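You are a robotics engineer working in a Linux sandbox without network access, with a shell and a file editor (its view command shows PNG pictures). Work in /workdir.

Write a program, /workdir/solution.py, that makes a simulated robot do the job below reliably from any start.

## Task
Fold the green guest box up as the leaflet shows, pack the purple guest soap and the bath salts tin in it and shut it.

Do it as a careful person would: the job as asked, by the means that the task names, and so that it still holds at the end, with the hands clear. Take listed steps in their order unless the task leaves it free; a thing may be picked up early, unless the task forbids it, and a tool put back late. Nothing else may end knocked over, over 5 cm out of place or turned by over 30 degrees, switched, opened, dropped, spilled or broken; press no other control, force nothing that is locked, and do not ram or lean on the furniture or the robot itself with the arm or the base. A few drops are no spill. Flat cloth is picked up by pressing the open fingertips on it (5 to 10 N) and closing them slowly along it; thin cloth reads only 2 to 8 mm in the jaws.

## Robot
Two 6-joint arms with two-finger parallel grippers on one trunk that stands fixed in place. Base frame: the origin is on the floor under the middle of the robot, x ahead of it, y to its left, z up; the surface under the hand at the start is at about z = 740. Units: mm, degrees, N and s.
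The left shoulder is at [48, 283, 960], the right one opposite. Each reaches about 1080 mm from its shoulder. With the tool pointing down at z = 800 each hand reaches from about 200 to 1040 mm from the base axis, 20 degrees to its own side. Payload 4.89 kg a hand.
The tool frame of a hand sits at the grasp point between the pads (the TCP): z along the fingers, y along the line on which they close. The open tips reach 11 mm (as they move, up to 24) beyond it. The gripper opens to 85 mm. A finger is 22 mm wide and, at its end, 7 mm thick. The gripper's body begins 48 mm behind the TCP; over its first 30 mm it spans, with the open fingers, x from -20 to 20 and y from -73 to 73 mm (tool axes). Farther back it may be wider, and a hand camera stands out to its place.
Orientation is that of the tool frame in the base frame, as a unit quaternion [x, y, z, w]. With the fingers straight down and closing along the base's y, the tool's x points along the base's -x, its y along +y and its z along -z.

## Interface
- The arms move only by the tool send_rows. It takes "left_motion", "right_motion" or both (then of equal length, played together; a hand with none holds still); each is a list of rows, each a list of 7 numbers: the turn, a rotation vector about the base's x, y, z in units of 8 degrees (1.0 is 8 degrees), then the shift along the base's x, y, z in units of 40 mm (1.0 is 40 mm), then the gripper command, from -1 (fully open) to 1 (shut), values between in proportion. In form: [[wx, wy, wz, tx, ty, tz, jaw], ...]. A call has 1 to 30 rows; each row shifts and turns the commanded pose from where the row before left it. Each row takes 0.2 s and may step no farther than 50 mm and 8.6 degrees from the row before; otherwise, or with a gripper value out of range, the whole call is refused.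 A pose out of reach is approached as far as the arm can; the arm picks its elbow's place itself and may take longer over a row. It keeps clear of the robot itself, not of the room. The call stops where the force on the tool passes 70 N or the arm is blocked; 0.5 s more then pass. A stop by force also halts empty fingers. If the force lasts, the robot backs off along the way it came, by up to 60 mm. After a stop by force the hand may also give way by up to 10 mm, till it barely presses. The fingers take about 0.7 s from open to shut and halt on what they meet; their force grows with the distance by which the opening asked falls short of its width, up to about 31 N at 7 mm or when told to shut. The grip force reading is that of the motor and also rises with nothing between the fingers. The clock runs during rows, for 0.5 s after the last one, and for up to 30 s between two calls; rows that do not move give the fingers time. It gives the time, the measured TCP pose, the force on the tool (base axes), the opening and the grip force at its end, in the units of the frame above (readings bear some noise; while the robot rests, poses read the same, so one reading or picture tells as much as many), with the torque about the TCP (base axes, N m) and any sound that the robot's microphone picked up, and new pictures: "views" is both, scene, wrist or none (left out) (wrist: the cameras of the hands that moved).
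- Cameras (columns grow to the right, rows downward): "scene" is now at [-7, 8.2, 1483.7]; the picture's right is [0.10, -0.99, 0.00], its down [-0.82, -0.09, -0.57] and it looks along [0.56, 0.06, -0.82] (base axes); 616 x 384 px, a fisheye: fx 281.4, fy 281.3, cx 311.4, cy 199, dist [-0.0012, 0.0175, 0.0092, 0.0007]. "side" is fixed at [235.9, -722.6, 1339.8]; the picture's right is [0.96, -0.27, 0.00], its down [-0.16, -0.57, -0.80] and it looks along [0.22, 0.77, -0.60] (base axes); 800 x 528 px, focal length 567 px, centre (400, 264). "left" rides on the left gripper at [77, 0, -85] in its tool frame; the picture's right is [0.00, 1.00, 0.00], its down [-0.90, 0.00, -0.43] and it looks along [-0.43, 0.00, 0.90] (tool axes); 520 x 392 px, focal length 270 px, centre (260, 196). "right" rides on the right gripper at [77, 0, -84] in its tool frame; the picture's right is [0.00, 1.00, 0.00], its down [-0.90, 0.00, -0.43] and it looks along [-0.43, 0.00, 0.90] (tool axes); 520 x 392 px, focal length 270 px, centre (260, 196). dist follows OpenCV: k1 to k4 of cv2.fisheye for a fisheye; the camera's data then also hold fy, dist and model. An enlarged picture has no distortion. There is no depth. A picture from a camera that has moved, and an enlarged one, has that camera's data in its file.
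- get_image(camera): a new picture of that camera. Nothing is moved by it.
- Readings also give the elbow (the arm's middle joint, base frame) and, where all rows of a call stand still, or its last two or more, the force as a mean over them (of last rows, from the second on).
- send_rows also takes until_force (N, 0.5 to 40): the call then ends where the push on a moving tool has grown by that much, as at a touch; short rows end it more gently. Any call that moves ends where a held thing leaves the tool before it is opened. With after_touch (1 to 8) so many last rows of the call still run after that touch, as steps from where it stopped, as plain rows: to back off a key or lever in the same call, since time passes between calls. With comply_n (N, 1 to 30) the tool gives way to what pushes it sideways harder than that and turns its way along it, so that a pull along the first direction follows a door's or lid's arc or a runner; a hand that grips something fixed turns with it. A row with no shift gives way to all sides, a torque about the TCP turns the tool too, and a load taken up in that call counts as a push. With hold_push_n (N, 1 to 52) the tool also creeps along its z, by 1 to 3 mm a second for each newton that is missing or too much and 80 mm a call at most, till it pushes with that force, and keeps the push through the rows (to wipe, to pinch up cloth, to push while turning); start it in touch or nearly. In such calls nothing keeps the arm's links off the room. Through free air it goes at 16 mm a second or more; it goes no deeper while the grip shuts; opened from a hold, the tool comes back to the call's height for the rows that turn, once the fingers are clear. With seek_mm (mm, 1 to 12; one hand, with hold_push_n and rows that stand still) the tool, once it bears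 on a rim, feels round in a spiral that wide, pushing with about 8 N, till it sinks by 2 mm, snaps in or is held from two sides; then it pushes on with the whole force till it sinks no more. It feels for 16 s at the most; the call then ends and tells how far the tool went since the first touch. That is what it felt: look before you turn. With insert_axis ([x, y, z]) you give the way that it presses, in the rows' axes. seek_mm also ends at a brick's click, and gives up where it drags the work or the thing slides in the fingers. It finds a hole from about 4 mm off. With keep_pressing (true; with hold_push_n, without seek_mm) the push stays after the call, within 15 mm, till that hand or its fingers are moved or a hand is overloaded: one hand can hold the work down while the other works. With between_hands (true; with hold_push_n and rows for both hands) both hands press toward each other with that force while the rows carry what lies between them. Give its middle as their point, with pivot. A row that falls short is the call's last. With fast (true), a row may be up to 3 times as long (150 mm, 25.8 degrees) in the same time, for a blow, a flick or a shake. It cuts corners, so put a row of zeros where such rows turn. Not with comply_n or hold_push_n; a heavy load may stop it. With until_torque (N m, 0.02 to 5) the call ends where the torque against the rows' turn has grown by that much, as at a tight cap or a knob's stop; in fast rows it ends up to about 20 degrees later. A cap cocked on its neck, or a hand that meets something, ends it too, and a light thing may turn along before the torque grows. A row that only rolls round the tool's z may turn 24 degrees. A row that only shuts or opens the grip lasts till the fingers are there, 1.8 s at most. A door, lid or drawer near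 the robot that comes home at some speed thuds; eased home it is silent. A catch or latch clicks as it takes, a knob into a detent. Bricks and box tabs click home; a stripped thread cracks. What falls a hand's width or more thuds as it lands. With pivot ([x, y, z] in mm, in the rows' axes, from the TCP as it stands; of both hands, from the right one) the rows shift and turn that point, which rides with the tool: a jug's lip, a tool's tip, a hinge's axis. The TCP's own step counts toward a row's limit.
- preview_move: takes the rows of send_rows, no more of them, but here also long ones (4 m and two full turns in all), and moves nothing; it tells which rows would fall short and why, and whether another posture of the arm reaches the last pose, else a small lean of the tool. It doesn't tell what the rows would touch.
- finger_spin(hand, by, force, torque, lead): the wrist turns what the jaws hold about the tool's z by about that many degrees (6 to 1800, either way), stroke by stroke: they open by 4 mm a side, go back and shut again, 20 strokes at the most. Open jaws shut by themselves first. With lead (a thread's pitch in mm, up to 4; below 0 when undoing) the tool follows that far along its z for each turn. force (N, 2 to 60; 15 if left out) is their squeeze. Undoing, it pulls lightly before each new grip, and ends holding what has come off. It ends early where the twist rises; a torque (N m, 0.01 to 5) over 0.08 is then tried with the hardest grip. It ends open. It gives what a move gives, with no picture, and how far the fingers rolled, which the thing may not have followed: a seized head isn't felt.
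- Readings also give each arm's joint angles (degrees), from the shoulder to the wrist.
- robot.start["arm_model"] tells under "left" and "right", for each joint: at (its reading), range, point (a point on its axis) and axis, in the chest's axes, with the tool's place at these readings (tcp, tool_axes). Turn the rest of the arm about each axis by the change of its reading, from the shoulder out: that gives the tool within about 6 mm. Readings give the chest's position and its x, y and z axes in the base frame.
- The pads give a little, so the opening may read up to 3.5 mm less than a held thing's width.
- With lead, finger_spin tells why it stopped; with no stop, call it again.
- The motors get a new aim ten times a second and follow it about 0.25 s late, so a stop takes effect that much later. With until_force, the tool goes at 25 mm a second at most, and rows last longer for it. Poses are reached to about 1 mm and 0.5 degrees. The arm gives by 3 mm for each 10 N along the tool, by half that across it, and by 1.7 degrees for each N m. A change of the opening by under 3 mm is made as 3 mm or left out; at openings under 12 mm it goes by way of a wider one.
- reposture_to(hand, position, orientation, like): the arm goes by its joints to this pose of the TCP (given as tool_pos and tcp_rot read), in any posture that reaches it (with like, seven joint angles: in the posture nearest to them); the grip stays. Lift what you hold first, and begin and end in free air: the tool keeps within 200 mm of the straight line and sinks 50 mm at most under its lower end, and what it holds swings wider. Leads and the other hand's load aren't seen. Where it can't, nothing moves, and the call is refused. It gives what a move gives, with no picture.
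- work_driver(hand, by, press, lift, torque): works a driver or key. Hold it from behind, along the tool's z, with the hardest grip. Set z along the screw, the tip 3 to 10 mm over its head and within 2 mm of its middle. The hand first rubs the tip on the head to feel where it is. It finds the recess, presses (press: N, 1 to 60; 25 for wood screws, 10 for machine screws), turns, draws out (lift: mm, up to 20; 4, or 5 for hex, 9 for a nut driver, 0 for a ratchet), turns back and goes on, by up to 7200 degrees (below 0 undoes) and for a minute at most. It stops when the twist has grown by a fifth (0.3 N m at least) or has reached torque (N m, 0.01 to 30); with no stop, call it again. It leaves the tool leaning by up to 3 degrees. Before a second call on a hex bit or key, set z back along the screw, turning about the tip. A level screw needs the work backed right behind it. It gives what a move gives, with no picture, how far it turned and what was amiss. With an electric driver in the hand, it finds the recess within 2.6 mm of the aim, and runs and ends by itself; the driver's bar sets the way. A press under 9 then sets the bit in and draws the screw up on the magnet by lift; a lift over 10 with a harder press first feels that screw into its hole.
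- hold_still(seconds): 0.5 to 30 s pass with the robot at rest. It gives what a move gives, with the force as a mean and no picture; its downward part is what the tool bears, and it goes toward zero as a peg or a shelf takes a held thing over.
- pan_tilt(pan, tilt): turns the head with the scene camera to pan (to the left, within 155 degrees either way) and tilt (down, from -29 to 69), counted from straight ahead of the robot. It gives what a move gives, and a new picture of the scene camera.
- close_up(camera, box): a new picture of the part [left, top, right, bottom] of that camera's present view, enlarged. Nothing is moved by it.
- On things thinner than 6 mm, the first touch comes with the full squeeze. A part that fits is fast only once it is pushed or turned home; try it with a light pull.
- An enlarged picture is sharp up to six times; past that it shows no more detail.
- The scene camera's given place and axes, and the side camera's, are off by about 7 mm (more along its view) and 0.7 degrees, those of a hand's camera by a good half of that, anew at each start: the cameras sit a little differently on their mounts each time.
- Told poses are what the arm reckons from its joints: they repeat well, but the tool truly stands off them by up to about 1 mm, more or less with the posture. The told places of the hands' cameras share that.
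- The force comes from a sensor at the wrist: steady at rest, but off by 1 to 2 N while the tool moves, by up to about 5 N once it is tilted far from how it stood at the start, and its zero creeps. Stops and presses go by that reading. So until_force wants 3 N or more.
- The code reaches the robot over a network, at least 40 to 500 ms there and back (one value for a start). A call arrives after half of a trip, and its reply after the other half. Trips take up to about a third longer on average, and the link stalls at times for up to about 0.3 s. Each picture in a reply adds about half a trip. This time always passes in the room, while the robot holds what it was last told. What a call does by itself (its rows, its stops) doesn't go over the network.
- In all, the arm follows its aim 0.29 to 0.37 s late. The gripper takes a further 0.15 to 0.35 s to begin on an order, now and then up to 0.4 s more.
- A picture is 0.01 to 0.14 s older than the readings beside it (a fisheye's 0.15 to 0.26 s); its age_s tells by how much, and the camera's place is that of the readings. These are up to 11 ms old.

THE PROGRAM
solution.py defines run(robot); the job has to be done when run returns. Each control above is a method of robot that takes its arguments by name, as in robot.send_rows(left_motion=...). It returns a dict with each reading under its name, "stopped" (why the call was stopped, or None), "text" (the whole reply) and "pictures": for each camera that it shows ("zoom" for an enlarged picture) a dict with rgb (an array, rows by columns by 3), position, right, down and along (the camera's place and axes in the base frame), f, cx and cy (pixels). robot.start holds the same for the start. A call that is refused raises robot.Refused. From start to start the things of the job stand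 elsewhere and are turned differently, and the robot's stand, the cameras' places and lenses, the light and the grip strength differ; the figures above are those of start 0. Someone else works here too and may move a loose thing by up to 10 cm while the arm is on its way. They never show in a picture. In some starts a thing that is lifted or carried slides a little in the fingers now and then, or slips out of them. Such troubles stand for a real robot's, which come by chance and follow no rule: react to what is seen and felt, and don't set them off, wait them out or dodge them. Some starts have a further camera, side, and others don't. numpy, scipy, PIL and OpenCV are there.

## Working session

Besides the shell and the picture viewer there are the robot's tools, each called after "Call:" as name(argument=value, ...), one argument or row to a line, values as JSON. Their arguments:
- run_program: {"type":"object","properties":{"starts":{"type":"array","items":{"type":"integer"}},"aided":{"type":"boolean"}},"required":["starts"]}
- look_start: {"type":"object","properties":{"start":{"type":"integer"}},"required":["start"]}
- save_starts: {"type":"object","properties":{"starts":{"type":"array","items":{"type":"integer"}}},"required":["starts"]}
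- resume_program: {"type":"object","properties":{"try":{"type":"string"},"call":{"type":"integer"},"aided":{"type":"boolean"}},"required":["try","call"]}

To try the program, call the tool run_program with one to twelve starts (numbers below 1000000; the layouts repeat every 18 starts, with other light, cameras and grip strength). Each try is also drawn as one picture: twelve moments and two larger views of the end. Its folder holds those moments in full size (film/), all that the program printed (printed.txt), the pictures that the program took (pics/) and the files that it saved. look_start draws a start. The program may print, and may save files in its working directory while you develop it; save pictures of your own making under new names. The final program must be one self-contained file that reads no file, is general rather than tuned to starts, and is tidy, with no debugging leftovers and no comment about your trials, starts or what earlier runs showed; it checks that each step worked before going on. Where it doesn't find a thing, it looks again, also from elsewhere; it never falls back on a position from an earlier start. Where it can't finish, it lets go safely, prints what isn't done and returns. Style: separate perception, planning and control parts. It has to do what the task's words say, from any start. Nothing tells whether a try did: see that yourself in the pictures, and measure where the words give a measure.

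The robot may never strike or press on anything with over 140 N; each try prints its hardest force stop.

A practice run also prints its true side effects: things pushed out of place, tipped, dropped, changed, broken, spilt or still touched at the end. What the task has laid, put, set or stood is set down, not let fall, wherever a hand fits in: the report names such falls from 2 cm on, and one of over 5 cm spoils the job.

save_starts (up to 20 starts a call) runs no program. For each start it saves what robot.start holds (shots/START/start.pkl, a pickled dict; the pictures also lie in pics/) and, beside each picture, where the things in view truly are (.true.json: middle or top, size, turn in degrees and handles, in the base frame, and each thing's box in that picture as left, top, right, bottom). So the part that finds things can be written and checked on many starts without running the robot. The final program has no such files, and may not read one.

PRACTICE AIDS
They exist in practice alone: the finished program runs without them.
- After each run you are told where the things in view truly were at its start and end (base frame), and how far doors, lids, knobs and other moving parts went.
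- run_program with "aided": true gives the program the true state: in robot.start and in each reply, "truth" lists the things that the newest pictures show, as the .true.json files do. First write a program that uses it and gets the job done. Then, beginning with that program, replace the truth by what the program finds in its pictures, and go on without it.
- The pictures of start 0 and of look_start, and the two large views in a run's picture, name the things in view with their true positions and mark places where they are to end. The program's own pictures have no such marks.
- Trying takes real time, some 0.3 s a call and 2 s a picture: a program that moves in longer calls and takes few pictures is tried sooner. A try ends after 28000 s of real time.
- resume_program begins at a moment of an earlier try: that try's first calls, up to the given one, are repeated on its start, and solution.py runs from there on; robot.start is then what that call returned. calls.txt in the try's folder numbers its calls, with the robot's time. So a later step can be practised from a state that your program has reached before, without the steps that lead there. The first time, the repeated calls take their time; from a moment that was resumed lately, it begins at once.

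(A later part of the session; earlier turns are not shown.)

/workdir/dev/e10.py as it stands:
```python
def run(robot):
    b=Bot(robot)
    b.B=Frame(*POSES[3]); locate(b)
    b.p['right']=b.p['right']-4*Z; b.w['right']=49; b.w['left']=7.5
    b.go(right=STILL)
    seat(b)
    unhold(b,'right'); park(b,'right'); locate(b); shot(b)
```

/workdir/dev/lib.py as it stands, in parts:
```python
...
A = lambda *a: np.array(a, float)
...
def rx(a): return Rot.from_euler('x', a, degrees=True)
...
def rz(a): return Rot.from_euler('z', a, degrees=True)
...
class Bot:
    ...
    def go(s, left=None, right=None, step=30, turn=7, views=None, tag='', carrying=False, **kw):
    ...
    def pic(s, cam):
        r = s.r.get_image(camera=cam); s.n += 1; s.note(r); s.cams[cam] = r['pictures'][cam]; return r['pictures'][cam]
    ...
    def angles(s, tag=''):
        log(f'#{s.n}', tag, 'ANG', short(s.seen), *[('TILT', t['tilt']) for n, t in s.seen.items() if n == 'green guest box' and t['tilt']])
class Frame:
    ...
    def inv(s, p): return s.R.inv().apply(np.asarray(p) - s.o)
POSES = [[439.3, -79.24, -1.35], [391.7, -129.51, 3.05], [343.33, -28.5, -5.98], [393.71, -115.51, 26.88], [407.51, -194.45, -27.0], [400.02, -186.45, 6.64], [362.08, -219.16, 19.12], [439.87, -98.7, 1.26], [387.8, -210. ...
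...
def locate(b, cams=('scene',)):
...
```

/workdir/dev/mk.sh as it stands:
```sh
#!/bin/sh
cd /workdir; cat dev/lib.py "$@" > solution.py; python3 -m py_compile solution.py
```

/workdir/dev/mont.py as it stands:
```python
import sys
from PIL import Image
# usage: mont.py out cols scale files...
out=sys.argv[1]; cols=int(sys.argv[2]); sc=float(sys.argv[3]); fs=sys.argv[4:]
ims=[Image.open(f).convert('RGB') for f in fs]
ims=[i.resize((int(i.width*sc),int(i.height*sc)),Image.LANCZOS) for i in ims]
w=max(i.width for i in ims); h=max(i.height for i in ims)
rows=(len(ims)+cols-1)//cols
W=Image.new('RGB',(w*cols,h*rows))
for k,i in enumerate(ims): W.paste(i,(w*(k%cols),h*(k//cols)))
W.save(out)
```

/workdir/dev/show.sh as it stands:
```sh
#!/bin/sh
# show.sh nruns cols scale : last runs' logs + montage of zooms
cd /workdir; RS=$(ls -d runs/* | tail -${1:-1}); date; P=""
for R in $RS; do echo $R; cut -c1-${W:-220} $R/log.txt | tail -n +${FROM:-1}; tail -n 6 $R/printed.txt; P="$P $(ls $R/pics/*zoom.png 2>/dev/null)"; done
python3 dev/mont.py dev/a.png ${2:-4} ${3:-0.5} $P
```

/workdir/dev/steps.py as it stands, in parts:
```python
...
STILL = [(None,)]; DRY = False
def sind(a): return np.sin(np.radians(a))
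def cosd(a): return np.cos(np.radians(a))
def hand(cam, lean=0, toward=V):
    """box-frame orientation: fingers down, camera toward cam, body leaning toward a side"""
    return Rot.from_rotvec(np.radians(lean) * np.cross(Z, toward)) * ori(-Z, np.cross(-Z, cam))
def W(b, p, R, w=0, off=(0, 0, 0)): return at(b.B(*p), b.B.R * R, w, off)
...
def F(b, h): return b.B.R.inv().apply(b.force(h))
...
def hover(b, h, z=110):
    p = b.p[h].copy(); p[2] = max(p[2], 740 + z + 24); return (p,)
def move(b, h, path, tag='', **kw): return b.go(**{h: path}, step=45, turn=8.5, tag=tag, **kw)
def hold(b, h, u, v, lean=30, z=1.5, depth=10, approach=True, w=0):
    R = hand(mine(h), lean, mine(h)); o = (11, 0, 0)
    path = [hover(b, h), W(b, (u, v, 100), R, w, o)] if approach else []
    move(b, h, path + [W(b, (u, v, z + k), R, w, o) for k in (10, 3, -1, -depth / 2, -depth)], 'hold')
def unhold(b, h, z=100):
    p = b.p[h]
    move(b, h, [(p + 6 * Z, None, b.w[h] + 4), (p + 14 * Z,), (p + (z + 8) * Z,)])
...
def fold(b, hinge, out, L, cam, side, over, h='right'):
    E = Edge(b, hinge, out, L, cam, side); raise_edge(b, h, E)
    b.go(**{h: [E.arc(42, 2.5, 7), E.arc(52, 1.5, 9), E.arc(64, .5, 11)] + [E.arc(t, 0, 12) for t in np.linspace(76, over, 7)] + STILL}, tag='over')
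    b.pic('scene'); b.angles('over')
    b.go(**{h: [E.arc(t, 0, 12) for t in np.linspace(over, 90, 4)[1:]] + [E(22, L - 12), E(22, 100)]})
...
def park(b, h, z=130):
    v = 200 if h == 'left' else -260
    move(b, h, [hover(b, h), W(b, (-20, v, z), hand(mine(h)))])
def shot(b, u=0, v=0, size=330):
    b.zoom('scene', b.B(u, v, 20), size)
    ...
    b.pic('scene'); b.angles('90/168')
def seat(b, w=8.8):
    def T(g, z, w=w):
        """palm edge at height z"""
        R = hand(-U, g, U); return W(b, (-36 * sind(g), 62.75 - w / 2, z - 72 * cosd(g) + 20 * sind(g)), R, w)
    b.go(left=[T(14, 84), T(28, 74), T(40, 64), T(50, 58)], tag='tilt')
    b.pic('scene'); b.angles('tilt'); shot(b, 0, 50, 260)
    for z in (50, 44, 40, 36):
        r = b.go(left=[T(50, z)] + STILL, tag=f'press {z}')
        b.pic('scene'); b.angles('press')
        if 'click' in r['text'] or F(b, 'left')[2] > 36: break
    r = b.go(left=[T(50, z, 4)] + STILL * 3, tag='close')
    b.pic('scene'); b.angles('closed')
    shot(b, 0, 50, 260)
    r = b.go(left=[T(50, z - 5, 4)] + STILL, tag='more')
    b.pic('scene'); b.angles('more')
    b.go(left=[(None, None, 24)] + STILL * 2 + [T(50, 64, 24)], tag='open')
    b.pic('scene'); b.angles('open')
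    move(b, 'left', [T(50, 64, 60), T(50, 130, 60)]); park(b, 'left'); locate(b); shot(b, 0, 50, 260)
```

View /workdir/dev/a.png

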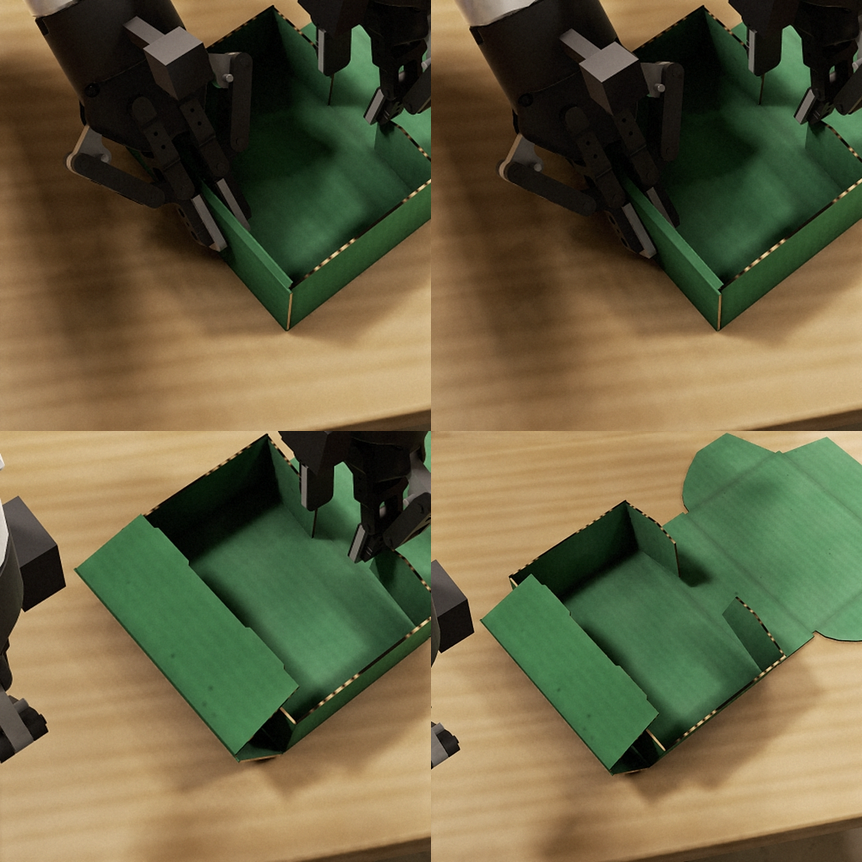

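```bash
cd /workdir; python3 - <<'E'
s=open('dev/steps.py').read()
i=s.index('def seat(b')
s=s[:i]+'''def seat(b, w=8.8):
    def T(g, z, w=w):
        """palm edge at height z"""
        R = hand(-U, g, U); return W(b, (-36 * sind(g), 63.2 - max(w, 6) / 2, z - 72 * cosd(g) + 20 * sind(g)), R, w)
    b.go(left=[T(14, 84), T(28, 74), T(40, 64), T(48, 58), T(48, 53)], tag='tilt')
    b.go(left=[T(48, 53, 4)] + STILL * 3, tag='close')
    b.pic('scene'); b.angles('closed')
    for z in (48, 44, 40, 36, 32):
        r = b.go(left=[T(48, z, 4)] + STILL, tag=f'press {z}')
        b.pic('scene'); b.angles('press')
        if 'click' in r['text'] or F(b, 'left')[2] > 50: break
    shot(b, 0, 50, 260)
    b.go(left=[T(48, 52, 4), (None, None, 24)] + STILL * 2 + [T(48, 64, 24)], tag='open')
    b.pic('scene'); b.angles('open')
    move(b, 'left', [T(48, 64, 40), T(48, 130, 40)]); park(b, 'left'); locate(b); shot(b, 0, 50, 260)
'''
open('dev/steps.py','w').write(s)
E
./dev/mk.sh dev/steps.py dev/e10.py
```

```text
(no output)
```

Call:
resume_program(
  try="019_start3",
  call=71,
  aided=true,
)

```text
start 3: the program ran to its end; ended at 175 s after 24 calls; force stops 0; side effects: none; picture: runs/021_start3/film.png
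truly, at the start (base frame, mm): green guest box middle [394.0, -115.0, 741.0], turned -153.0 degrees; purple guest soap middle [441.0, 224.0, 754.0], turned 47.0 degrees; green guest box inside top [394.0, -117.0, 742.0], turned -153.0 degrees; bath salts tin middle [374.0, 293.0, 754.0], turned 36.0 degrees; guest box leaflet middle [745.0, -129.0, 873.0], turned -95.0 degrees; red soap tray middle [407.0, 258.0, 745.0], turned 44.0 degrees; green guest box left lid wing middle [561.0, -230.0, 741.0], turned to 0.0 degrees (shut 90.0, open 0.0); green guest box left back ear middle [530.0, -146.0, 741.0], turned to 0.0 degrees (shut 90.0, open 0.0); green guest box left front ear middle [450.0, 13.0, 741.0], turned to -0.0 degrees (shut 90.0, open 0.0); green guest box lid middle [473.0, -271.0, 741.0], turned to -0.0 degrees (shut 90.0, open 0.0); green guest box lid flap middle [509.0, -344.0, 741.0], turned to -0.0 degrees (shut 90.0, open 0.0); green guest box left side middle [490.0, -67.0, 741.0], turned to -0.0 degrees (shut 90.0, open 0.0); green guest box back wall middle [434.0, -195.0, 741.0], turned to -0.0 degrees (shut 90.0, open 0.0); green guest box inner wall middle [327.0, 16.0, 741.0], turned to -0.0 degrees (shut 90.0, open 0.0); green guest box right lid wing middle [387.0, -318.0, 741.0], turned to 0.0 degrees (shut 90.0, open 0.0); green guest box wall top middle [340.0, -10.0, 741.0], turned to -0.0 degrees (shut 90.0, open 0.0)
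truly, at the end (base frame, mm): green guest box middle [393.0, -116.0, 741.0], turned -152.0 degrees; purple guest soap middle [441.0, 224.0, 754.0], turned 47.0 degrees; green guest box inside top [393.0, -117.0, 742.0], turned -152.0 degrees; bath salts tin middle [374.0, 293.0, 754.0], turned 36.0 degrees; green guest box lid flap middle [512.0, -343.0, 741.0], turned to 0.0 degrees (shut 90.0, open 0.0); green guest box wall top middle [365.0, -63.0, 795.0], turned to 87.8 degrees (shut 90.0, open 0.0); green guest box lid middle [474.0, -271.0, 741.0], turned to 0.0 degrees (shut 90.0, open 0.0); green guest box front wall middle [364.0, -61.0, 768.0], turned to 89.5 degrees (shut 90.0, open 0.0); green guest box inner wall middle [366.0, -65.0, 769.0], turned to 91.5 degrees (shut 90.0, open 0.0); green guest box right lid wing middle [389.0, -319.0, 741.0], turned to 0.0 degrees (shut 90.0, open 0.0); green guest box left lid wing middle [562.0, -228.0, 741.0], turned to 0.0 degrees (shut 90.0, open 0.0); green guest box back wall middle [434.0, -195.0, 741.0], turned to -0.0 degrees (shut 90.0, open 0.0); green guest box right back ear middle [376.0, -195.0, 767.0], turned to 85.3 degrees (shut 90.0, open 0.0); green guest box right side middle [322.0, -153.0, 768.0], turned to 91.4 degrees (shut 90.0, open 0.0); green guest box left back ear middle [467.0, -146.0, 767.0], turned to 87.8 degrees (shut 90.0, open 0.0); green guest box left side middle [464.0, -79.0, 768.0], turned to 91.4 degrees (shut 90.0, open 0.0)
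truly, parts that move: green guest box left lid wing turns from 90 (shut) to 0 (open) degrees: 0 at the start, 0 to 0 on the way, 0 at the end; green guest box left back ear turns from 90 (shut) to 0 (open) degrees: 0 at the start, 0 to 88.2 on the way, 87.8 at the end; green guest box left front ear turns from 90 (shut) to 0 (open) degrees: -0 at the start, -0 to -0 on the way, -0 at the end; green guest box lid turns from 90 (shut) to 0 (open) degrees: -0 at the start, -0.1 to -0 on the way, 0 at the end; green guest box lid flap turns from 90 (shut) to 0 (open) degrees: -0 at the start, -0 to -0 on the way, 0 at the end; green guest box left side turns from 90 (shut) to 0 (open) degrees: -0 at the start, -0 to 91.6 on the way, 91.4 at the end; green guest box back wall turns from 90 (shut) to 0 (open) degrees: -0 at the start, -0 to 0.5 on the way, -0 at the end; green guest box inner wall turns from 90 (shut) to 0 (open) degrees: -0 at the start, -0 to 128.6 on the way, 91.5 at the end
```

```bash
cd /workdir; W=240 dev/show.sh 1 3 0.6
```

```text
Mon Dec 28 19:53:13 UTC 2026
runs/021_start3
#1 LOC moved (1.2 -0.6) -0.4 FW=90 IW=128 LBE=88 LS=92 RBE=86 RS=92 WT=47
#3 tilt t152 L(-26.8 58.5 20.5) e(0 -0.3 0.8) F(1 2 5) w9.9 
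#4 close t155 L(-26.7 60.1 19.6) e(0.0 -0.1 0) F(1 2 2) w6.4 
#5 closed ANG FW=90 IW=126 LBE=88 LS=92 RBE=86 RS=92 WT=54
#6 press 48 t156 L(-26.5 60.3 18.3) e(0.3 0.1 3.7) F(-0 5 15) w6.4 
#7 press ANG FW=90 IW=125 LBE=88 LS=92 RBE=86 RS=92 WT=55
#8 press 44 t158 L(-25.9 60.2 16.3) e(0.6 0.1 6.0) F(-2 7 24) w6.4 
#9 press ANG FW=90 IW=114 LBE=88 LS=92 RBE=86 RS=92 WT=66
#10 press 40 t159 L(-25.6 60.1 15.0) e(0.7 -0.1 8.9) F(-2 7 31) 2d w6.8 
#11 press ANG FW=90 IW=106 LBE=88 LS=92 RBE=86 RS=92 WT=74
#12 press 36 t161 L(-25.1 59.9 13.5) e(1.1 -0.3 11.5) F(-3 12 39) 2d w6.4  heard: click, click
#13 press ANG FW=90 IW=92 LBE=88 LS=91 RBE=86 RS=91 WT=89
#15 open t164 L(-26.9 51.5 31.0) e(-0.2 0.4 0.2) F(1 3 2) w24.4 
#16 open ANG FW=90 IW=92 LBE=88 LS=91 RBE=87 RFE=90 RS=92 WT=88 ('TILT', 1)
#19 LOC moved (-1.9 0.3) 1.2 FW=90 IW=92 LBE=88 LS=91 RBE=87 RFE=90 RS=92 WT=88
#23 LOC moved (-0.3 0.2) 0.1 FW=90 IW=92 LBE=88 RBE=85 RFE=90 RS=91 WT=88
```

```bash
cd /workdir
cat > dev/steps2.py <<'E'
def wings(b):
    hold(b, 'left', 0, -133, lean=25, w=32)
    fold(b, (-77.4, -190), -U, 48.3, -U, -V, 158); locate(b)
    fold(b, (77.4, -190), U, 48.3, -U, -V, 158); locate(b)
    fold(b, (0, -233), -V, 46.3, -V, U, 158); locate(b)
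    move(b, 'right', [W(b, (0, -300, 110), hand(-V))]); unhold(b, 'left'); locate(b); shot(b, 0, -100, 420)
def pack(b, name, u, width):
    t = b.truth[name]; c = b.B.inv(A(*t['centre']))
    a = t['yaw'] - np.degrees(b.B.R.as_rotvec()[2]) if width < 48 else 0; a = (a + 90) % 180 - 90
    R = rz(a) * hand(-U); top = c[2] + t['size'][2] / 2
    P = lambda z, w: W(b, (c[0], c[1], z), R, w)
    move(b, 'left', [hover(b, 'left'), P(110, width + 20), P(top + 10, width + 20), P(top - 10, width + 14)])
    p = P(top - 11, width)
    b.go(left=[(p[0], None, width - 4)] + STILL * 3, tag='grip')
    Q = lambda z: (W(b, (u, -6, z), hand(-U), width)[0], b.B.R * hand(-U), width - 4)
    b.go(left=[(p[0] + 20 * Z,), (p[0] + 65 * Z,), Q(78), Q(30), Q(1.5 + t['size'][2] - 11 + 1)], tag='carry', carrying=True)
    b.go(left=[(None, None, width + 6)] + STILL * 2 + [(b.p['left'] + 20 * Z,), (b.p['left'] + 90 * Z,)], tag='release')
    locate(b)
def lid(b):
    R = hand(V, 20, V)
    move(b, 'left', [hover(b, 'left'), W(b, (0, 63, 100), R, 32)] + [W(b, (0, 63, 55.5 + k), R, 32) for k in (10, 3, -1, -4, -8)], 'hold')
    H0 = A(0, -62, .75)
    def G(t, w, back=0):
        R0 = hand(-V, 40, -V); Q = rx(-t)
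        return W(b, H0 + Q.apply(A(-80, -176, 24) - H0 - R0.apply([0, 0, back])), Q * R0, w)
    move(b, 'right', [hover(b, 'right'), G(0, 30, 110), G(0, 30, 50)])
    b.go(right=[G(0, 30), G(0, 0)] + STILL * 4, tag='wing grip')
    b.go(right=[G(t, 0) for t in range(5, 71, 5)], tag='raise', carrying=True)
    locate(b); shot(b, 0, -60, 420)
    b.go(right=[G(t, 0) for t in range(65, 29, -5)] + [G(30, 30)] + STILL * 3 + [G(30, 30, 90)], tag='let go')
    locate(b)
    def K(t, r):
        return W(b, H0 + r * A(0, -cosd(t), sind(t)) + .75 * A(0, -sind(t), -cosd(t)), hand(-V, 45, -V), 0, (-11, 0, 0))
    move(b, 'right', [W(b, (0, -290, 150), hand(-V, 45, -V)), K(5.5, 205)])
    b.go(right=[K(7, 165), K(16, 160), K(25, 160), K(35, 158), K(45, 155), K(55, 148), K(63, 138), K(70, 124), K(77, 106), K(84, 90), K(90, 82)] + STILL, tag='upright')
    locate(b); shot(b, 0, -60, 420)
    H1 = A(0, -62, 54.85)
    def Ld(psi, l):
        lean = min(45, psi); d = A(0, cosd(psi), sind(psi)); n = A(0, -sind(psi), cosd(psi))
        return W(b, H1 + l * d + (.75 + 11 * sind(psi - lean)) * n, hand(-V, lean, -V))
    for path in ([Ld(82, 21), Ld(74, 22), Ld(66, 24)], [Ld(60, 27), Ld(55, 30), Ld(50, 33)]):
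        b.go(right=path + STILL, tag='over'); locate(b); shot(b, 0, -20, 330)
    Fl = lambda v, z: W(b, (0, v, z), hand(V, 45, V), 0, (-11, 0, 0))
    p = b.p['left']
    move(b, 'left', [(p + 6 * Z, None, 36), (p + 16 * Z,), W(b, (0, 95, 80), R, 0), Fl(80, 95)])
    b.go(right=[Ld(44, 37), Ld(38, 41), Ld(32, 44), Ld(27, 46)] + STILL, tag='psi27'); locate(b); shot(b, 0, 0, 300)
    b.go(left=[Fl(62, 90), Fl(55, 85), Fl(48, 79)] + STILL, tag='flap'); locate(b); shot(b, 0, 0, 300)
    b.go(right=[Ld(23, 47), Ld(19, 48), Ld(16, 48)] + STILL, left=[Fl(48, 78), Fl(49.5, 77), Fl(52, 76)] + STILL, tag='tuck'); locate(b)
    move(b, 'left', [Fl(70, 82), W(b, (0, 80, 115), R, 0)])
    b.go(right=[Ld(12, 50), Ld(8, 52), Ld(4, 54), Ld(0, 56)] + STILL, tag='down'); locate(b); shot(b, 0, 0, 300)
    move(b, 'left', [W(b, (0, 42, 95), R, 0, (11, 0, 0))])
    for z in (57, 52, 47, 43):
        r = b.go(left=[W(b, (0, 42, z), R, 0, (11, 0, 0))] + STILL, tag=f'press {z}'); b.pic('scene'); b.angles()
        if 'click' in r['text']: break
    move(b, 'right', [(b.p['right'] + 60 * Z,)]); park(b, 'right'); locate(b)
    b.go(left=[(b.p['left'] + k * Z,) for k in (5, 10, 20, 40, 80)]); park(b, 'left'); locate(b); shot(b, 0, 0, 300)
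E
cat > dev/e11.py <<'E'
def run(robot):
    b=Bot(robot)
    b.B=Frame(*POSES[3]); locate(b)
    wings(b)
    pack(b,'purple guest soap',-29,46); pack(b,'bath salts tin',39,50)
    lid(b)
E
cat dev/mk.sh; ./dev/mk.sh dev/steps.py dev/steps2.py dev/e11.py; python3 dev/dry.py; tail -3 runs/021_start3/calls.txt
```

```text
#!/bin/sh
cd /workdir; cat dev/lib.py "$@" > solution.py; python3 -m py_compile solution.py
0 t=132 joint 2 #6 right j2; arms -18 #2 w3/cam; leaflet 76 #31 left link2; table 17 #49 right cam;
1 t=131 joint -5 #6 right j2; arms -12 #3 w3/link; leaflet 6 #12 right f-1; table 17 #49 right cam;
2 t=130 joint -12 #43 right j2; arms -6 #3 w3/link; leaflet 81 #12 right f1; table 17 #49 right cam;
3 t=132 joint 9 #4 right j2; arms -6 #73 w3/w3; leaflet 14 #12 right f-1; table 17 #49 right cam;
4 t=132 joint -99 #42 right j5; arms -69 #72 w3/w1; leaflet 79 #68 left cam; table -221 #49 right elbow;
5 t=130 joint -4 #4 right j2; arms -6 #73 w3/w3; leaflet 43 #12 right f-1; table 17 #49 right cam;
6 t=130 joint -3 #4 right j2; arms -6 #73 w3/w3; leaflet -10 #13 right f-1; table 17 #49 right cam;
7 t=133 joint 2 #6 right j2; arms -6 #73 w3/w3; leaflet 110 #12 right link2; table 17 #49 right cam;
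8 t=132 joint -12 #4 right j2; arms -6 #73 w3/w3; leaflet 88 #12 right f1; table 17 #49 right cam;
9 t=130 joint 5 #6 right j2; arms -6 #73 w3/w3; leaflet 4 #12 right f-1; table 17 #49 right cam;
10 t=131 joint -99 #42 right j1; arms -67 #72 w3/w1; leaflet 63 #49 right elbow; table -194 #49 right elbow;
11 t=131 joint -99 #42 right j1; arms -39 #3 w3/link2; leaflet 109 #68 left cam; table 19 #50 right cam;
12 t=132 joint -19 #6 right j1; arms -6 #73 w3/w3; leaflet 76 #12 right f-1; table -11 #6 right elbow;
13 t=130 joint -11 #4 right j2; arms -6 #73 w3/w3; leaflet 77 #12 right f-1; table 17 #49 right cam;
14 t=132 joint -1 #6 right j2; arms -12 #3 w3/link; leaflet 69 #12 right f1; table 17 #49 right cam;
15 t=131 joint 0 #6 right j2; arms -29 #3 w3/link; leaflet 42 #12 right f-1; table 17 #49 right cam;
16 t=132 joint -7 #4 right j2; arms -6 #73 w3/w3; leaflet 29 #12 right f-1; table 17 #49 right cam;
17 t=132 joint 2 #4 right j2; arms -6 #73 w3/w3; leaflet 46 #12 right f-1; table 17 #49 right cam;
93 174.1 s send_rows
94 174.3 s get_image
95 174.7 s close_up
```

```bash
cd /workdir; sed -i 's/lean = min(45, psi); d/lean = np.clip(psi, 22, 45); d/; s/11 \* sind(psi - lean)/11 * abs(sind(psi - lean))/' dev/steps2.py; ./dev/mk.sh dev/steps.py dev/steps2.py dev/e11.py; python3 dev/dry.py 3
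```

```text
3 t=132 joint 9 #4 right j2; arms 23 #73 f1/f-1; leaflet 14 #12 right f-1; table 17 #49 right cam;
```

Call:
resume_program(
  try="021_start3",
  call=95,
  aided=true,
)

```text
start 3: the program ran to its end; ended at 376 s after 122 calls; force stops 0; side effects: none; picture: runs/022_start3/film.png
truly, at the start (base frame, mm): green guest box middle [394.0, -115.0, 741.0], turned -153.0 degrees; purple guest soap middle [441.0, 224.0, 754.0], turned 47.0 degrees; green guest box inside top [394.0, -117.0, 742.0], turned -153.0 degrees; bath salts tin middle [374.0, 293.0, 754.0], turned 36.0 degrees; guest box leaflet middle [745.0, -129.0, 873.0], turned -95.0 degrees; red soap tray middle [407.0, 258.0, 745.0], turned 44.0 degrees; green guest box left lid wing middle [561.0, -230.0, 741.0], turned to 0.0 degrees (shut 90.0, open 0.0); green guest box left back ear middle [530.0, -146.0, 741.0], turned to 0.0 degrees (shut 90.0, open 0.0); green guest box left front ear middle [450.0, 13.0, 741.0], turned to -0.0 degrees (shut 90.0, open 0.0); green guest box lid middle [473.0, -271.0, 741.0], turned to -0.0 degrees (shut 90.0, open 0.0); green guest box lid flap middle [509.0, -344.0, 741.0], turned to -0.0 degrees (shut 90.0, open 0.0); green guest box left side middle [490.0, -67.0, 741.0], turned to -0.0 degrees (shut 90.0, open 0.0); green guest box back wall middle [434.0, -195.0, 741.0], turned to -0.0 degrees (shut 90.0, open 0.0); green guest box inner wall middle [327.0, 16.0, 741.0], turned to -0.0 degrees (shut 90.0, open 0.0); green guest box right lid wing middle [387.0, -318.0, 741.0], turned to 0.0 degrees (shut 90.0, open 0.0); green guest box wall top middle [340.0, -10.0, 741.0], turned to -0.0 degrees (shut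 90.0, open 0.0)
truly, at the end (base frame, mm): green guest box middle [304.0, 57.0, 741.0], turned -153.0 degrees; purple guest soap middle [278.0, 40.0, 751.0], turned 27.0 degrees; green guest box inside top [304.0, 55.0, 742.0], turned -153.0 degrees; bath salts tin middle [341.0, 69.0, 752.0], turned 35.0 degrees; green guest box lid flap middle [368.0, -69.0, 894.0], turned to 82.7 degrees (shut 90.0, open 0.0); green guest box lid middle [363.0, -59.0, 829.0], turned to 15.4 degrees (shut 90.0, open 0.0); green guest box right lid wing middle [285.0, -82.0, 842.0], turned to 82.3 degrees (shut 90.0, open 0.0); green guest box wall top middle [276.0, 110.0, 795.0], turned to 87.6 degrees (shut 90.0, open 0.0); green guest box left lid wing middle [427.0, -9.0, 842.0], turned to 83.4 degrees (shut 90.0, open 0.0); green guest box front wall middle [275.0, 112.0, 768.0], turned to 89.5 degrees (shut 90.0, open 0.0); green guest box right front ear middle [230.0, 86.0, 768.0], turned to 89.6 degrees (shut 90.0, open 0.0); green guest box inner wall middle [278.0, 107.0, 769.0], turned to 91.6 degrees (shut 90.0, open 0.0); green guest box back wall middle [341.0, -16.0, 760.0], turned to 44.4 degrees (shut 90.0, open 0.0); green guest box right back ear middle [285.0, -22.0, 768.0], turned to 87.1 degrees (shut 90.0, open 0.0); green guest box right side middle [232.0, 20.0, 768.0], turned to 89.6 degrees (shut 90.0, open 0.0); green guest box left back ear middle [377.0, 26.0, 767.0], turned to 88.6 degrees (shut 90.0, open 0.0)
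truly, parts that move: green guest box left lid wing turns from 90 (shut) to 0 (open) degrees: 0 at the start, 0 to 159 on the way, 83.4 at the end; green guest box left back ear turns from 90 (shut) to 0 (open) degrees: 0 at the start, 0 to 90.8 on the way, 88.6 at the end; green guest box left front ear turns from 90 (shut) to 0 (open) degrees: -0 at the start, -0 to -0 on the way, -0 at the end; green guest box lid turns from 90 (shut) to 0 (open) degrees: -0 at the start, -0.6 to 35.8 on the way, 15.4 at the end; green guest box lid flap turns from 90 (shut) to 0 (open) degrees: -0 at the start, -0 to 157.4 on the way, 82.7 at the end; green guest box left side turns from 90 (shut) to 0 (open) degrees: -0 at the start, -0 to 91.6 on the way, 91.1 at the end; green guest box back wall turns from 90 (shut) to 0 (open) degrees: -0 at the start, -0 to 90.6 on the way, 44.4 at the end; green guest box inner wall turns from 90 (shut) to 0 (open) degrees: -0 at the start, -0 to 128.6 on the way, 91.6 at the end
```

```bash
cd /workdir; W=200 dev/show.sh 1 4 0.55 | sed 's/FW=90 //; s/IW=9[12] //; s/WT=88//; s/[LR]FE=90 //g'
```

```text
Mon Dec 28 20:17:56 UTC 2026
runs/022_start3
#1 LOC moved (-0.9 -0.1) 0.9 LBE=88 LS=91 RBE=85 RS=91 
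#2 hold t179 L(0.1 -143.0 6.5) e(0.1 0.2 10.1) F(-1 4 22) w33.7 
#5 engage zt=0.2 t187 R(-137.0 -189.6 0.9) e(-1.1 0.4 0.5) F(-3 -0 0) w24.0 
#6 handover t190 R(-127.6 -190.0 23.9) e(-0.6 0.0 0.0) F(-0 0 -0) w24.0 
#8 LOC moved (-0.1 -0.5) 0.1 LBE=88 LS=91 RBE=85 RS=91 
#11 engage zt=0.1 t196 R(-136.8 -190.1 1.0) e(-0.8 0 0.6) F(-2 -0 0) w23.5 
#12 more t198 R(-136.6 -190.1 0.9) e(-2.3 0 0.5) F(-7 -0 1) w23.5 
#13 handover t201 R(-127.5 -189.8 24.5) e(-0.9 0.2 0.3) F(0 0 -1) w24.0 
#15 LOC moved (-0.2 -0.3) 0.2 LBE=88 LS=91 RBE=85 RS=91 
#18 engage zt=0.2 t207 R(-137.5 -190.1 1.3) e(-1.5 0 0.2) F(-0 0 0) w24.0 
#19 more t208 R(-137.0 -190.2 1.4) e(-2.6 -0.2 0.3) F(-6 -0 1) w23.5 
#20 handover t211 R(-127.8 -190.2 24.5) e(-0.9 -0.1 0.1) F(-0 0 -0) w24.0 
#22 LOC moved (0.1 0) -0.0 LBE=88 LS=91 RBE=85 RLW=1 RS=91 
#25 engage zt=0.2 t218 R(-136.9 -190.2 0.8) e(-1.0 -0.2 0.7) F(-1 -1 3) w24.0 
#26 more t219 R(-136.9 -190.0 0.8) e(-2.6 0.1 0.7) F(-4 -1 4) w23.5 
#27 handover t222 R(-127.8 -190.0 24.3) e(-1.0 0.0 0.1) F(-0 0 -1) w24.0 
#29 LOC moved (0 0.2) 0.1 LBE=88 LS=91 RBE=85 RS=91 
#32 engage zt=0.1 t228 R(-137.5 -190.6 1.2) e(-1.6 -0.6 0.3) F(-0 -0 0) w24.0 
#33 more t230 R(-136.7 -190.1 1.3) e(-2.4 -0.1 0.4) F(-5 0 1) w24.0 
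#34 handover t233 R(-127.9 -190.4 24.0) e(-1.3 -0.4 -0.5) F(-0 0 -0) w24.0 
#36 LOC moved (0.0 0.0) 0.0 LBE=88 LS=91 RBE=85 RLW=1 RS=91 
#39 engage zt=-0.1 t239 R(-137.2 -190.5 0.8) e(-1.3 -0.5 0.2) F(-1 0 0) w24.0 
#40 more t240 R(-136.8 -190.4 0.9) e(-2.6 -0.4 0.3) F(-3 -1 0) w23.5 
#41 handover t244 R(-131.2 -191.4 24.6) e(-4.3 -1.3 0.8) F(-9 -3 2) w24.4 
#42 over t247 R(-57.1 -190.2 18.7) e(-1.8 -0.1 0.4) F(-1 -1 1) w24.0 
#43 over ANG LBE=88 LS=91 RBE=85 RLW=157 RS=91 
#45 LOC moved (0.4 0.2) 0.4 LBE=88 LS=91 RBE=85 RLW=83 RS=91 
#48 engage zt=0.2 t256 R(136.0 -190.7 1.3) e(0.0 -0.7 0.5) F(3 0 0) w24.0 
#49 handover t259 R(126.5 -191.8 25.0) e(0.6 -1.7 0.7) F(5 -2 1) w24.4 
#50 over t262 R(53.4 -190.9 19.0) e(-1.1 -0.9 0.3) F(1 1 1) w23.5 
#51 over ANG LBE=88 LLW=159 LS=91 RBE=85 RLW=83 RS=91 
#53 LOC moved (-0.3 -0.2) -0.2 LBE=88 LLW=84 LS=91 RBE=85 RLW=83 RS=91 
#56 engage zt=0.3 t273 R(-0.7 -291.4 1.8) e(-0.7 -1.9 0.4) F(-1 -4 0) w24.0 
#57 handover t276 R(0.1 -286.0 25.5) e(0.1 -4.1 1.6) F(-0 -10 4) w23.5 
#58 over t279 R(-1.3 -214.9 18.6) e(-1.3 -1.0 -0.1) F(-1 -1 2) w24.0 
#59 over ANG LBE=88 LLW=84 LS=91 LF=157 RBE=85 RLW=83 RS=91 
#61 LOC moved (0 0.0) -0.0 LBE=88 LLW=84 LS=91 LF=83 RBE=85 RLW=83 RS=91 
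#64 LOC moved (-0.1 0.5) 0.2 LBE=88 LLW=84 LS=91 LF=83 RBE=85 RLW=83 RS=91 
#67 grip t294 L(204.8 276.7 11.5) e(0 0.8 -0.5) F(-0 -0 1) w46.0 
#68 carry t299 L(-29.2 -4.4 9.6) e(-0.3 1.6 0.1) F(0 -1 -0) w46.0 
#69 release t301 L(-29.1 -4.6 100.6) e(-0.2 1.4 0) F(-0 -0 -0) w52.4 
#70 LOC moved (0.0 0.0) 0.0 LBE=88 LLW=84 LS=91 LF=83 RBE=85 RLW=83 RS=91 
#72 grip t307 L(178.3 369.8 11.6) e(-0.5 1.2 -0.8) F(0 -0 0) w49.5 
#73 carry t312 L(38.7 -5.6 9.7) e(-0.4 0.4 -0.7) F(-0 -1 0) w49.5 
#74 release t315 L(38.5 -5.1 101.0) e(-0.6 0.9 -0.6) F(-0 -1 -0) w56.1 
#75 LOC moved (0.0 0.0) 0.0 LBE=88 LLW=84 LS=91 LF=83 RBE=85 RLW=83 RS=91 
#76 hold t320 L(-0.8 63.1 55.1) e(-0.9 0.4 7.4) F(-1 1 19) w33.2 
#78 wing grip t325 R(-80.3 -176.1 23.5) e(-0.4 -0.2 -0.5) F(1 2 -1) w2.0 
#79 raise t329 R(-80.5 -80.2 116.1) e(-0.7 -0.8 0.2) F(1 -3 4) w2.0 
#80 LOC moved (-0.7 -0.7) -0.9 BW=68 LBE=89 LLW=84 LS=91 L=2 LF=83 RBE=89 RLW=88 RS=90 
#82 let go t334 R(-80.5 -165.1 165.5) e(-0.6 -0.3 -1.0) F(-1 0 -0) w29.9 
#83 LOC moved (-0.7 -0.6) -0.5 BW=25 LBE=88 LS=91 LF=83 RBE=85 RLW=83 RS=90 
#85 upright t340 R(-0.7 -71.2 73.9) e(-0.7 -0.7 -1.0) F(-1 -0 -1) 
#86 LOC moved (0.0 0) -0.0 BW=88 LBE=90 LLW=84 L=5 LF=83 RBE=90 RLW=83 RS=90 
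#88 over t343 R(-0.8 -57.6 78.0) e(-0.8 -1.1 -0.7) F(-1 -3 -1) 
#89 LOC moved (0 0.0) 0.0 BW=90 LBE=90 LLW=84 LS=91 L=20 LF=83 RBE=90 RLW=83 RS=90  ('TILT', 1)
#91 over t345 R(-1.1 -44.6 81.2) e(-1.1 -2.5 0.0) F(-3 -6 2) 
#92 LOC moved (0.2 -0.1) 0.2 BW=91 LBE=91 LLW=84 L=36 LF=83 RBE=90 RLW=82 RS=90  ('TILT', 2)
#95 psi27 t350 R(-0.7 -22.9 75.7) e(-0.7 -1.5 -0.7) F(-0 -0 0) 
#96 LOC moved (0.5 38.3) -0.5 BW=90 LBE=90 LLW=83 L=23 LF=83 RBE=90 RLW=82 RS=90 
#98 flap t352 L(-0.5 56.4 70.5) e(-0.6 0.6 -0.8) F(-0 -2 3) 
#99 LOC moved (0.2 0.9) 0.3 BW=90 LBE=90 LLW=83 L=22 LF=83 RBE=90 RLW=82 RS=90 
#101 tuck t355 L(-0.9 60.3 67.8) e(-0.9 0.6 -0.5) F(0 -2 3) R(-0.7 -17.8 68.8) e(-0.7 -1.6 -1.1) F(-0 -0 0) 
#102 LOC moved (0.2 62.6) 0.3 BW=79 LBE=89 LLW=83 L=20 LF=83 RBE=89 RLW=82 RS=90 
#104 down t359 R(-0.8 -7.6 58.9) e(-0.9 -1.6 -0.8) F(-0 0 0) 
#105 LOC moved (0.3 93.5) -0.3 BW=62 LBE=89 LLW=83 L=17 LF=83 RBE=88 RLW=82 RS=90 
#108 press 57 t363 L(-0.9 32.2 60.2) e(-0.9 0.6 -0.6) F(-0 -1 2) 
#109  ANG BW=62 LBE=89 LLW=83 L=17 LF=83 RBE=88 RLW=82 RS=90 
#110 press 52 t364 L(-1.0 32.3 55.5) e(-1.0 0.7 -0.3) F(0 -1 1) 
#111  ANG BW=62 LBE=89 LLW=83 L=17 LF=83 RBE=88 RLW=82 RS=90 
#112 press 47 t366 L(-0.8 32.1 50.6) e(-0.8 0.6 -0.2) F(0 -1 1) 
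#113  ANG BW=62 LBE=89 LLW=83 L=17 LF=83 RBE=88 RLW=82 RS=90 
#114 press 43 t368 L(-0.8 32.0 46.2) e(-0.8 0.4 -0.6) F(0 -1 1) 
#115  ANG BW=62 LBE=89 LLW=83 L=17 LF=83 RBE=88 RLW=82 RS=90 
#118 LOC moved (0.1 0.3) -0.2 BW=44 LBE=89 LS=91 L=15 LF=83 RBE=87 RLW=82 RS=90 
#121 LOC moved (0.0 0.0) 0.0 BW=44 LBE=89 LLW=83 L=15 LF=83 RBE=87 RLW=82 RS=90 
```

View /workdir/dev/a.png

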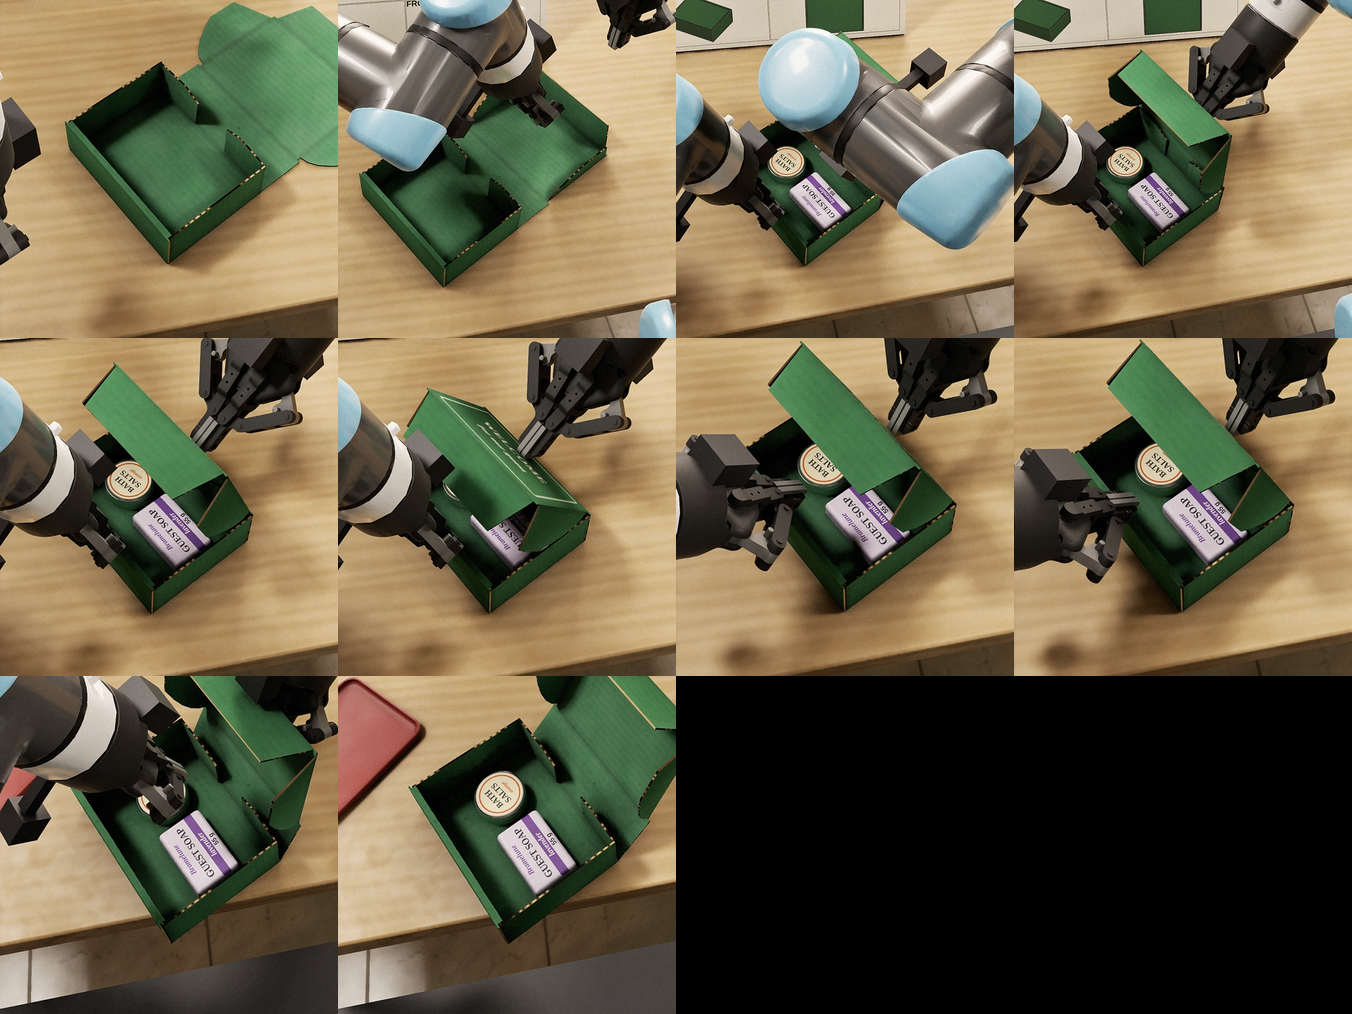

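```bash
cd /workdir
ls runs/022_start3/pics | grep zoom.png | tail -8; python3 dev/mont.py dev/a.png 2 1.2 $(ls runs/022_start3/pics/*zoom.png | sed -n '5,6p'); sed -n 176,190p runs/022_start3/calls.txt
```

```text
208_zoom.png
214_zoom.png
217_zoom.png
220_zoom.png
224_zoom.png
227_zoom.png
233_zoom.png
249_zoom.png
176 329.5 s close_up
177 333.9 s send_rows
178 334.1 s get_image
179 336.9 s send_rows
180 340.4 s send_rows
181 340.6 s get_image
182 341.0 s close_up
183 342.8 s send_rows
184 343.1 s get_image
185 343.4 s close_up
186 345.2 s send_rows
187 345.4 s get_image
188 345.7 s close_up
189 347.8 s send_rows
190 349.7 s send_rows
```

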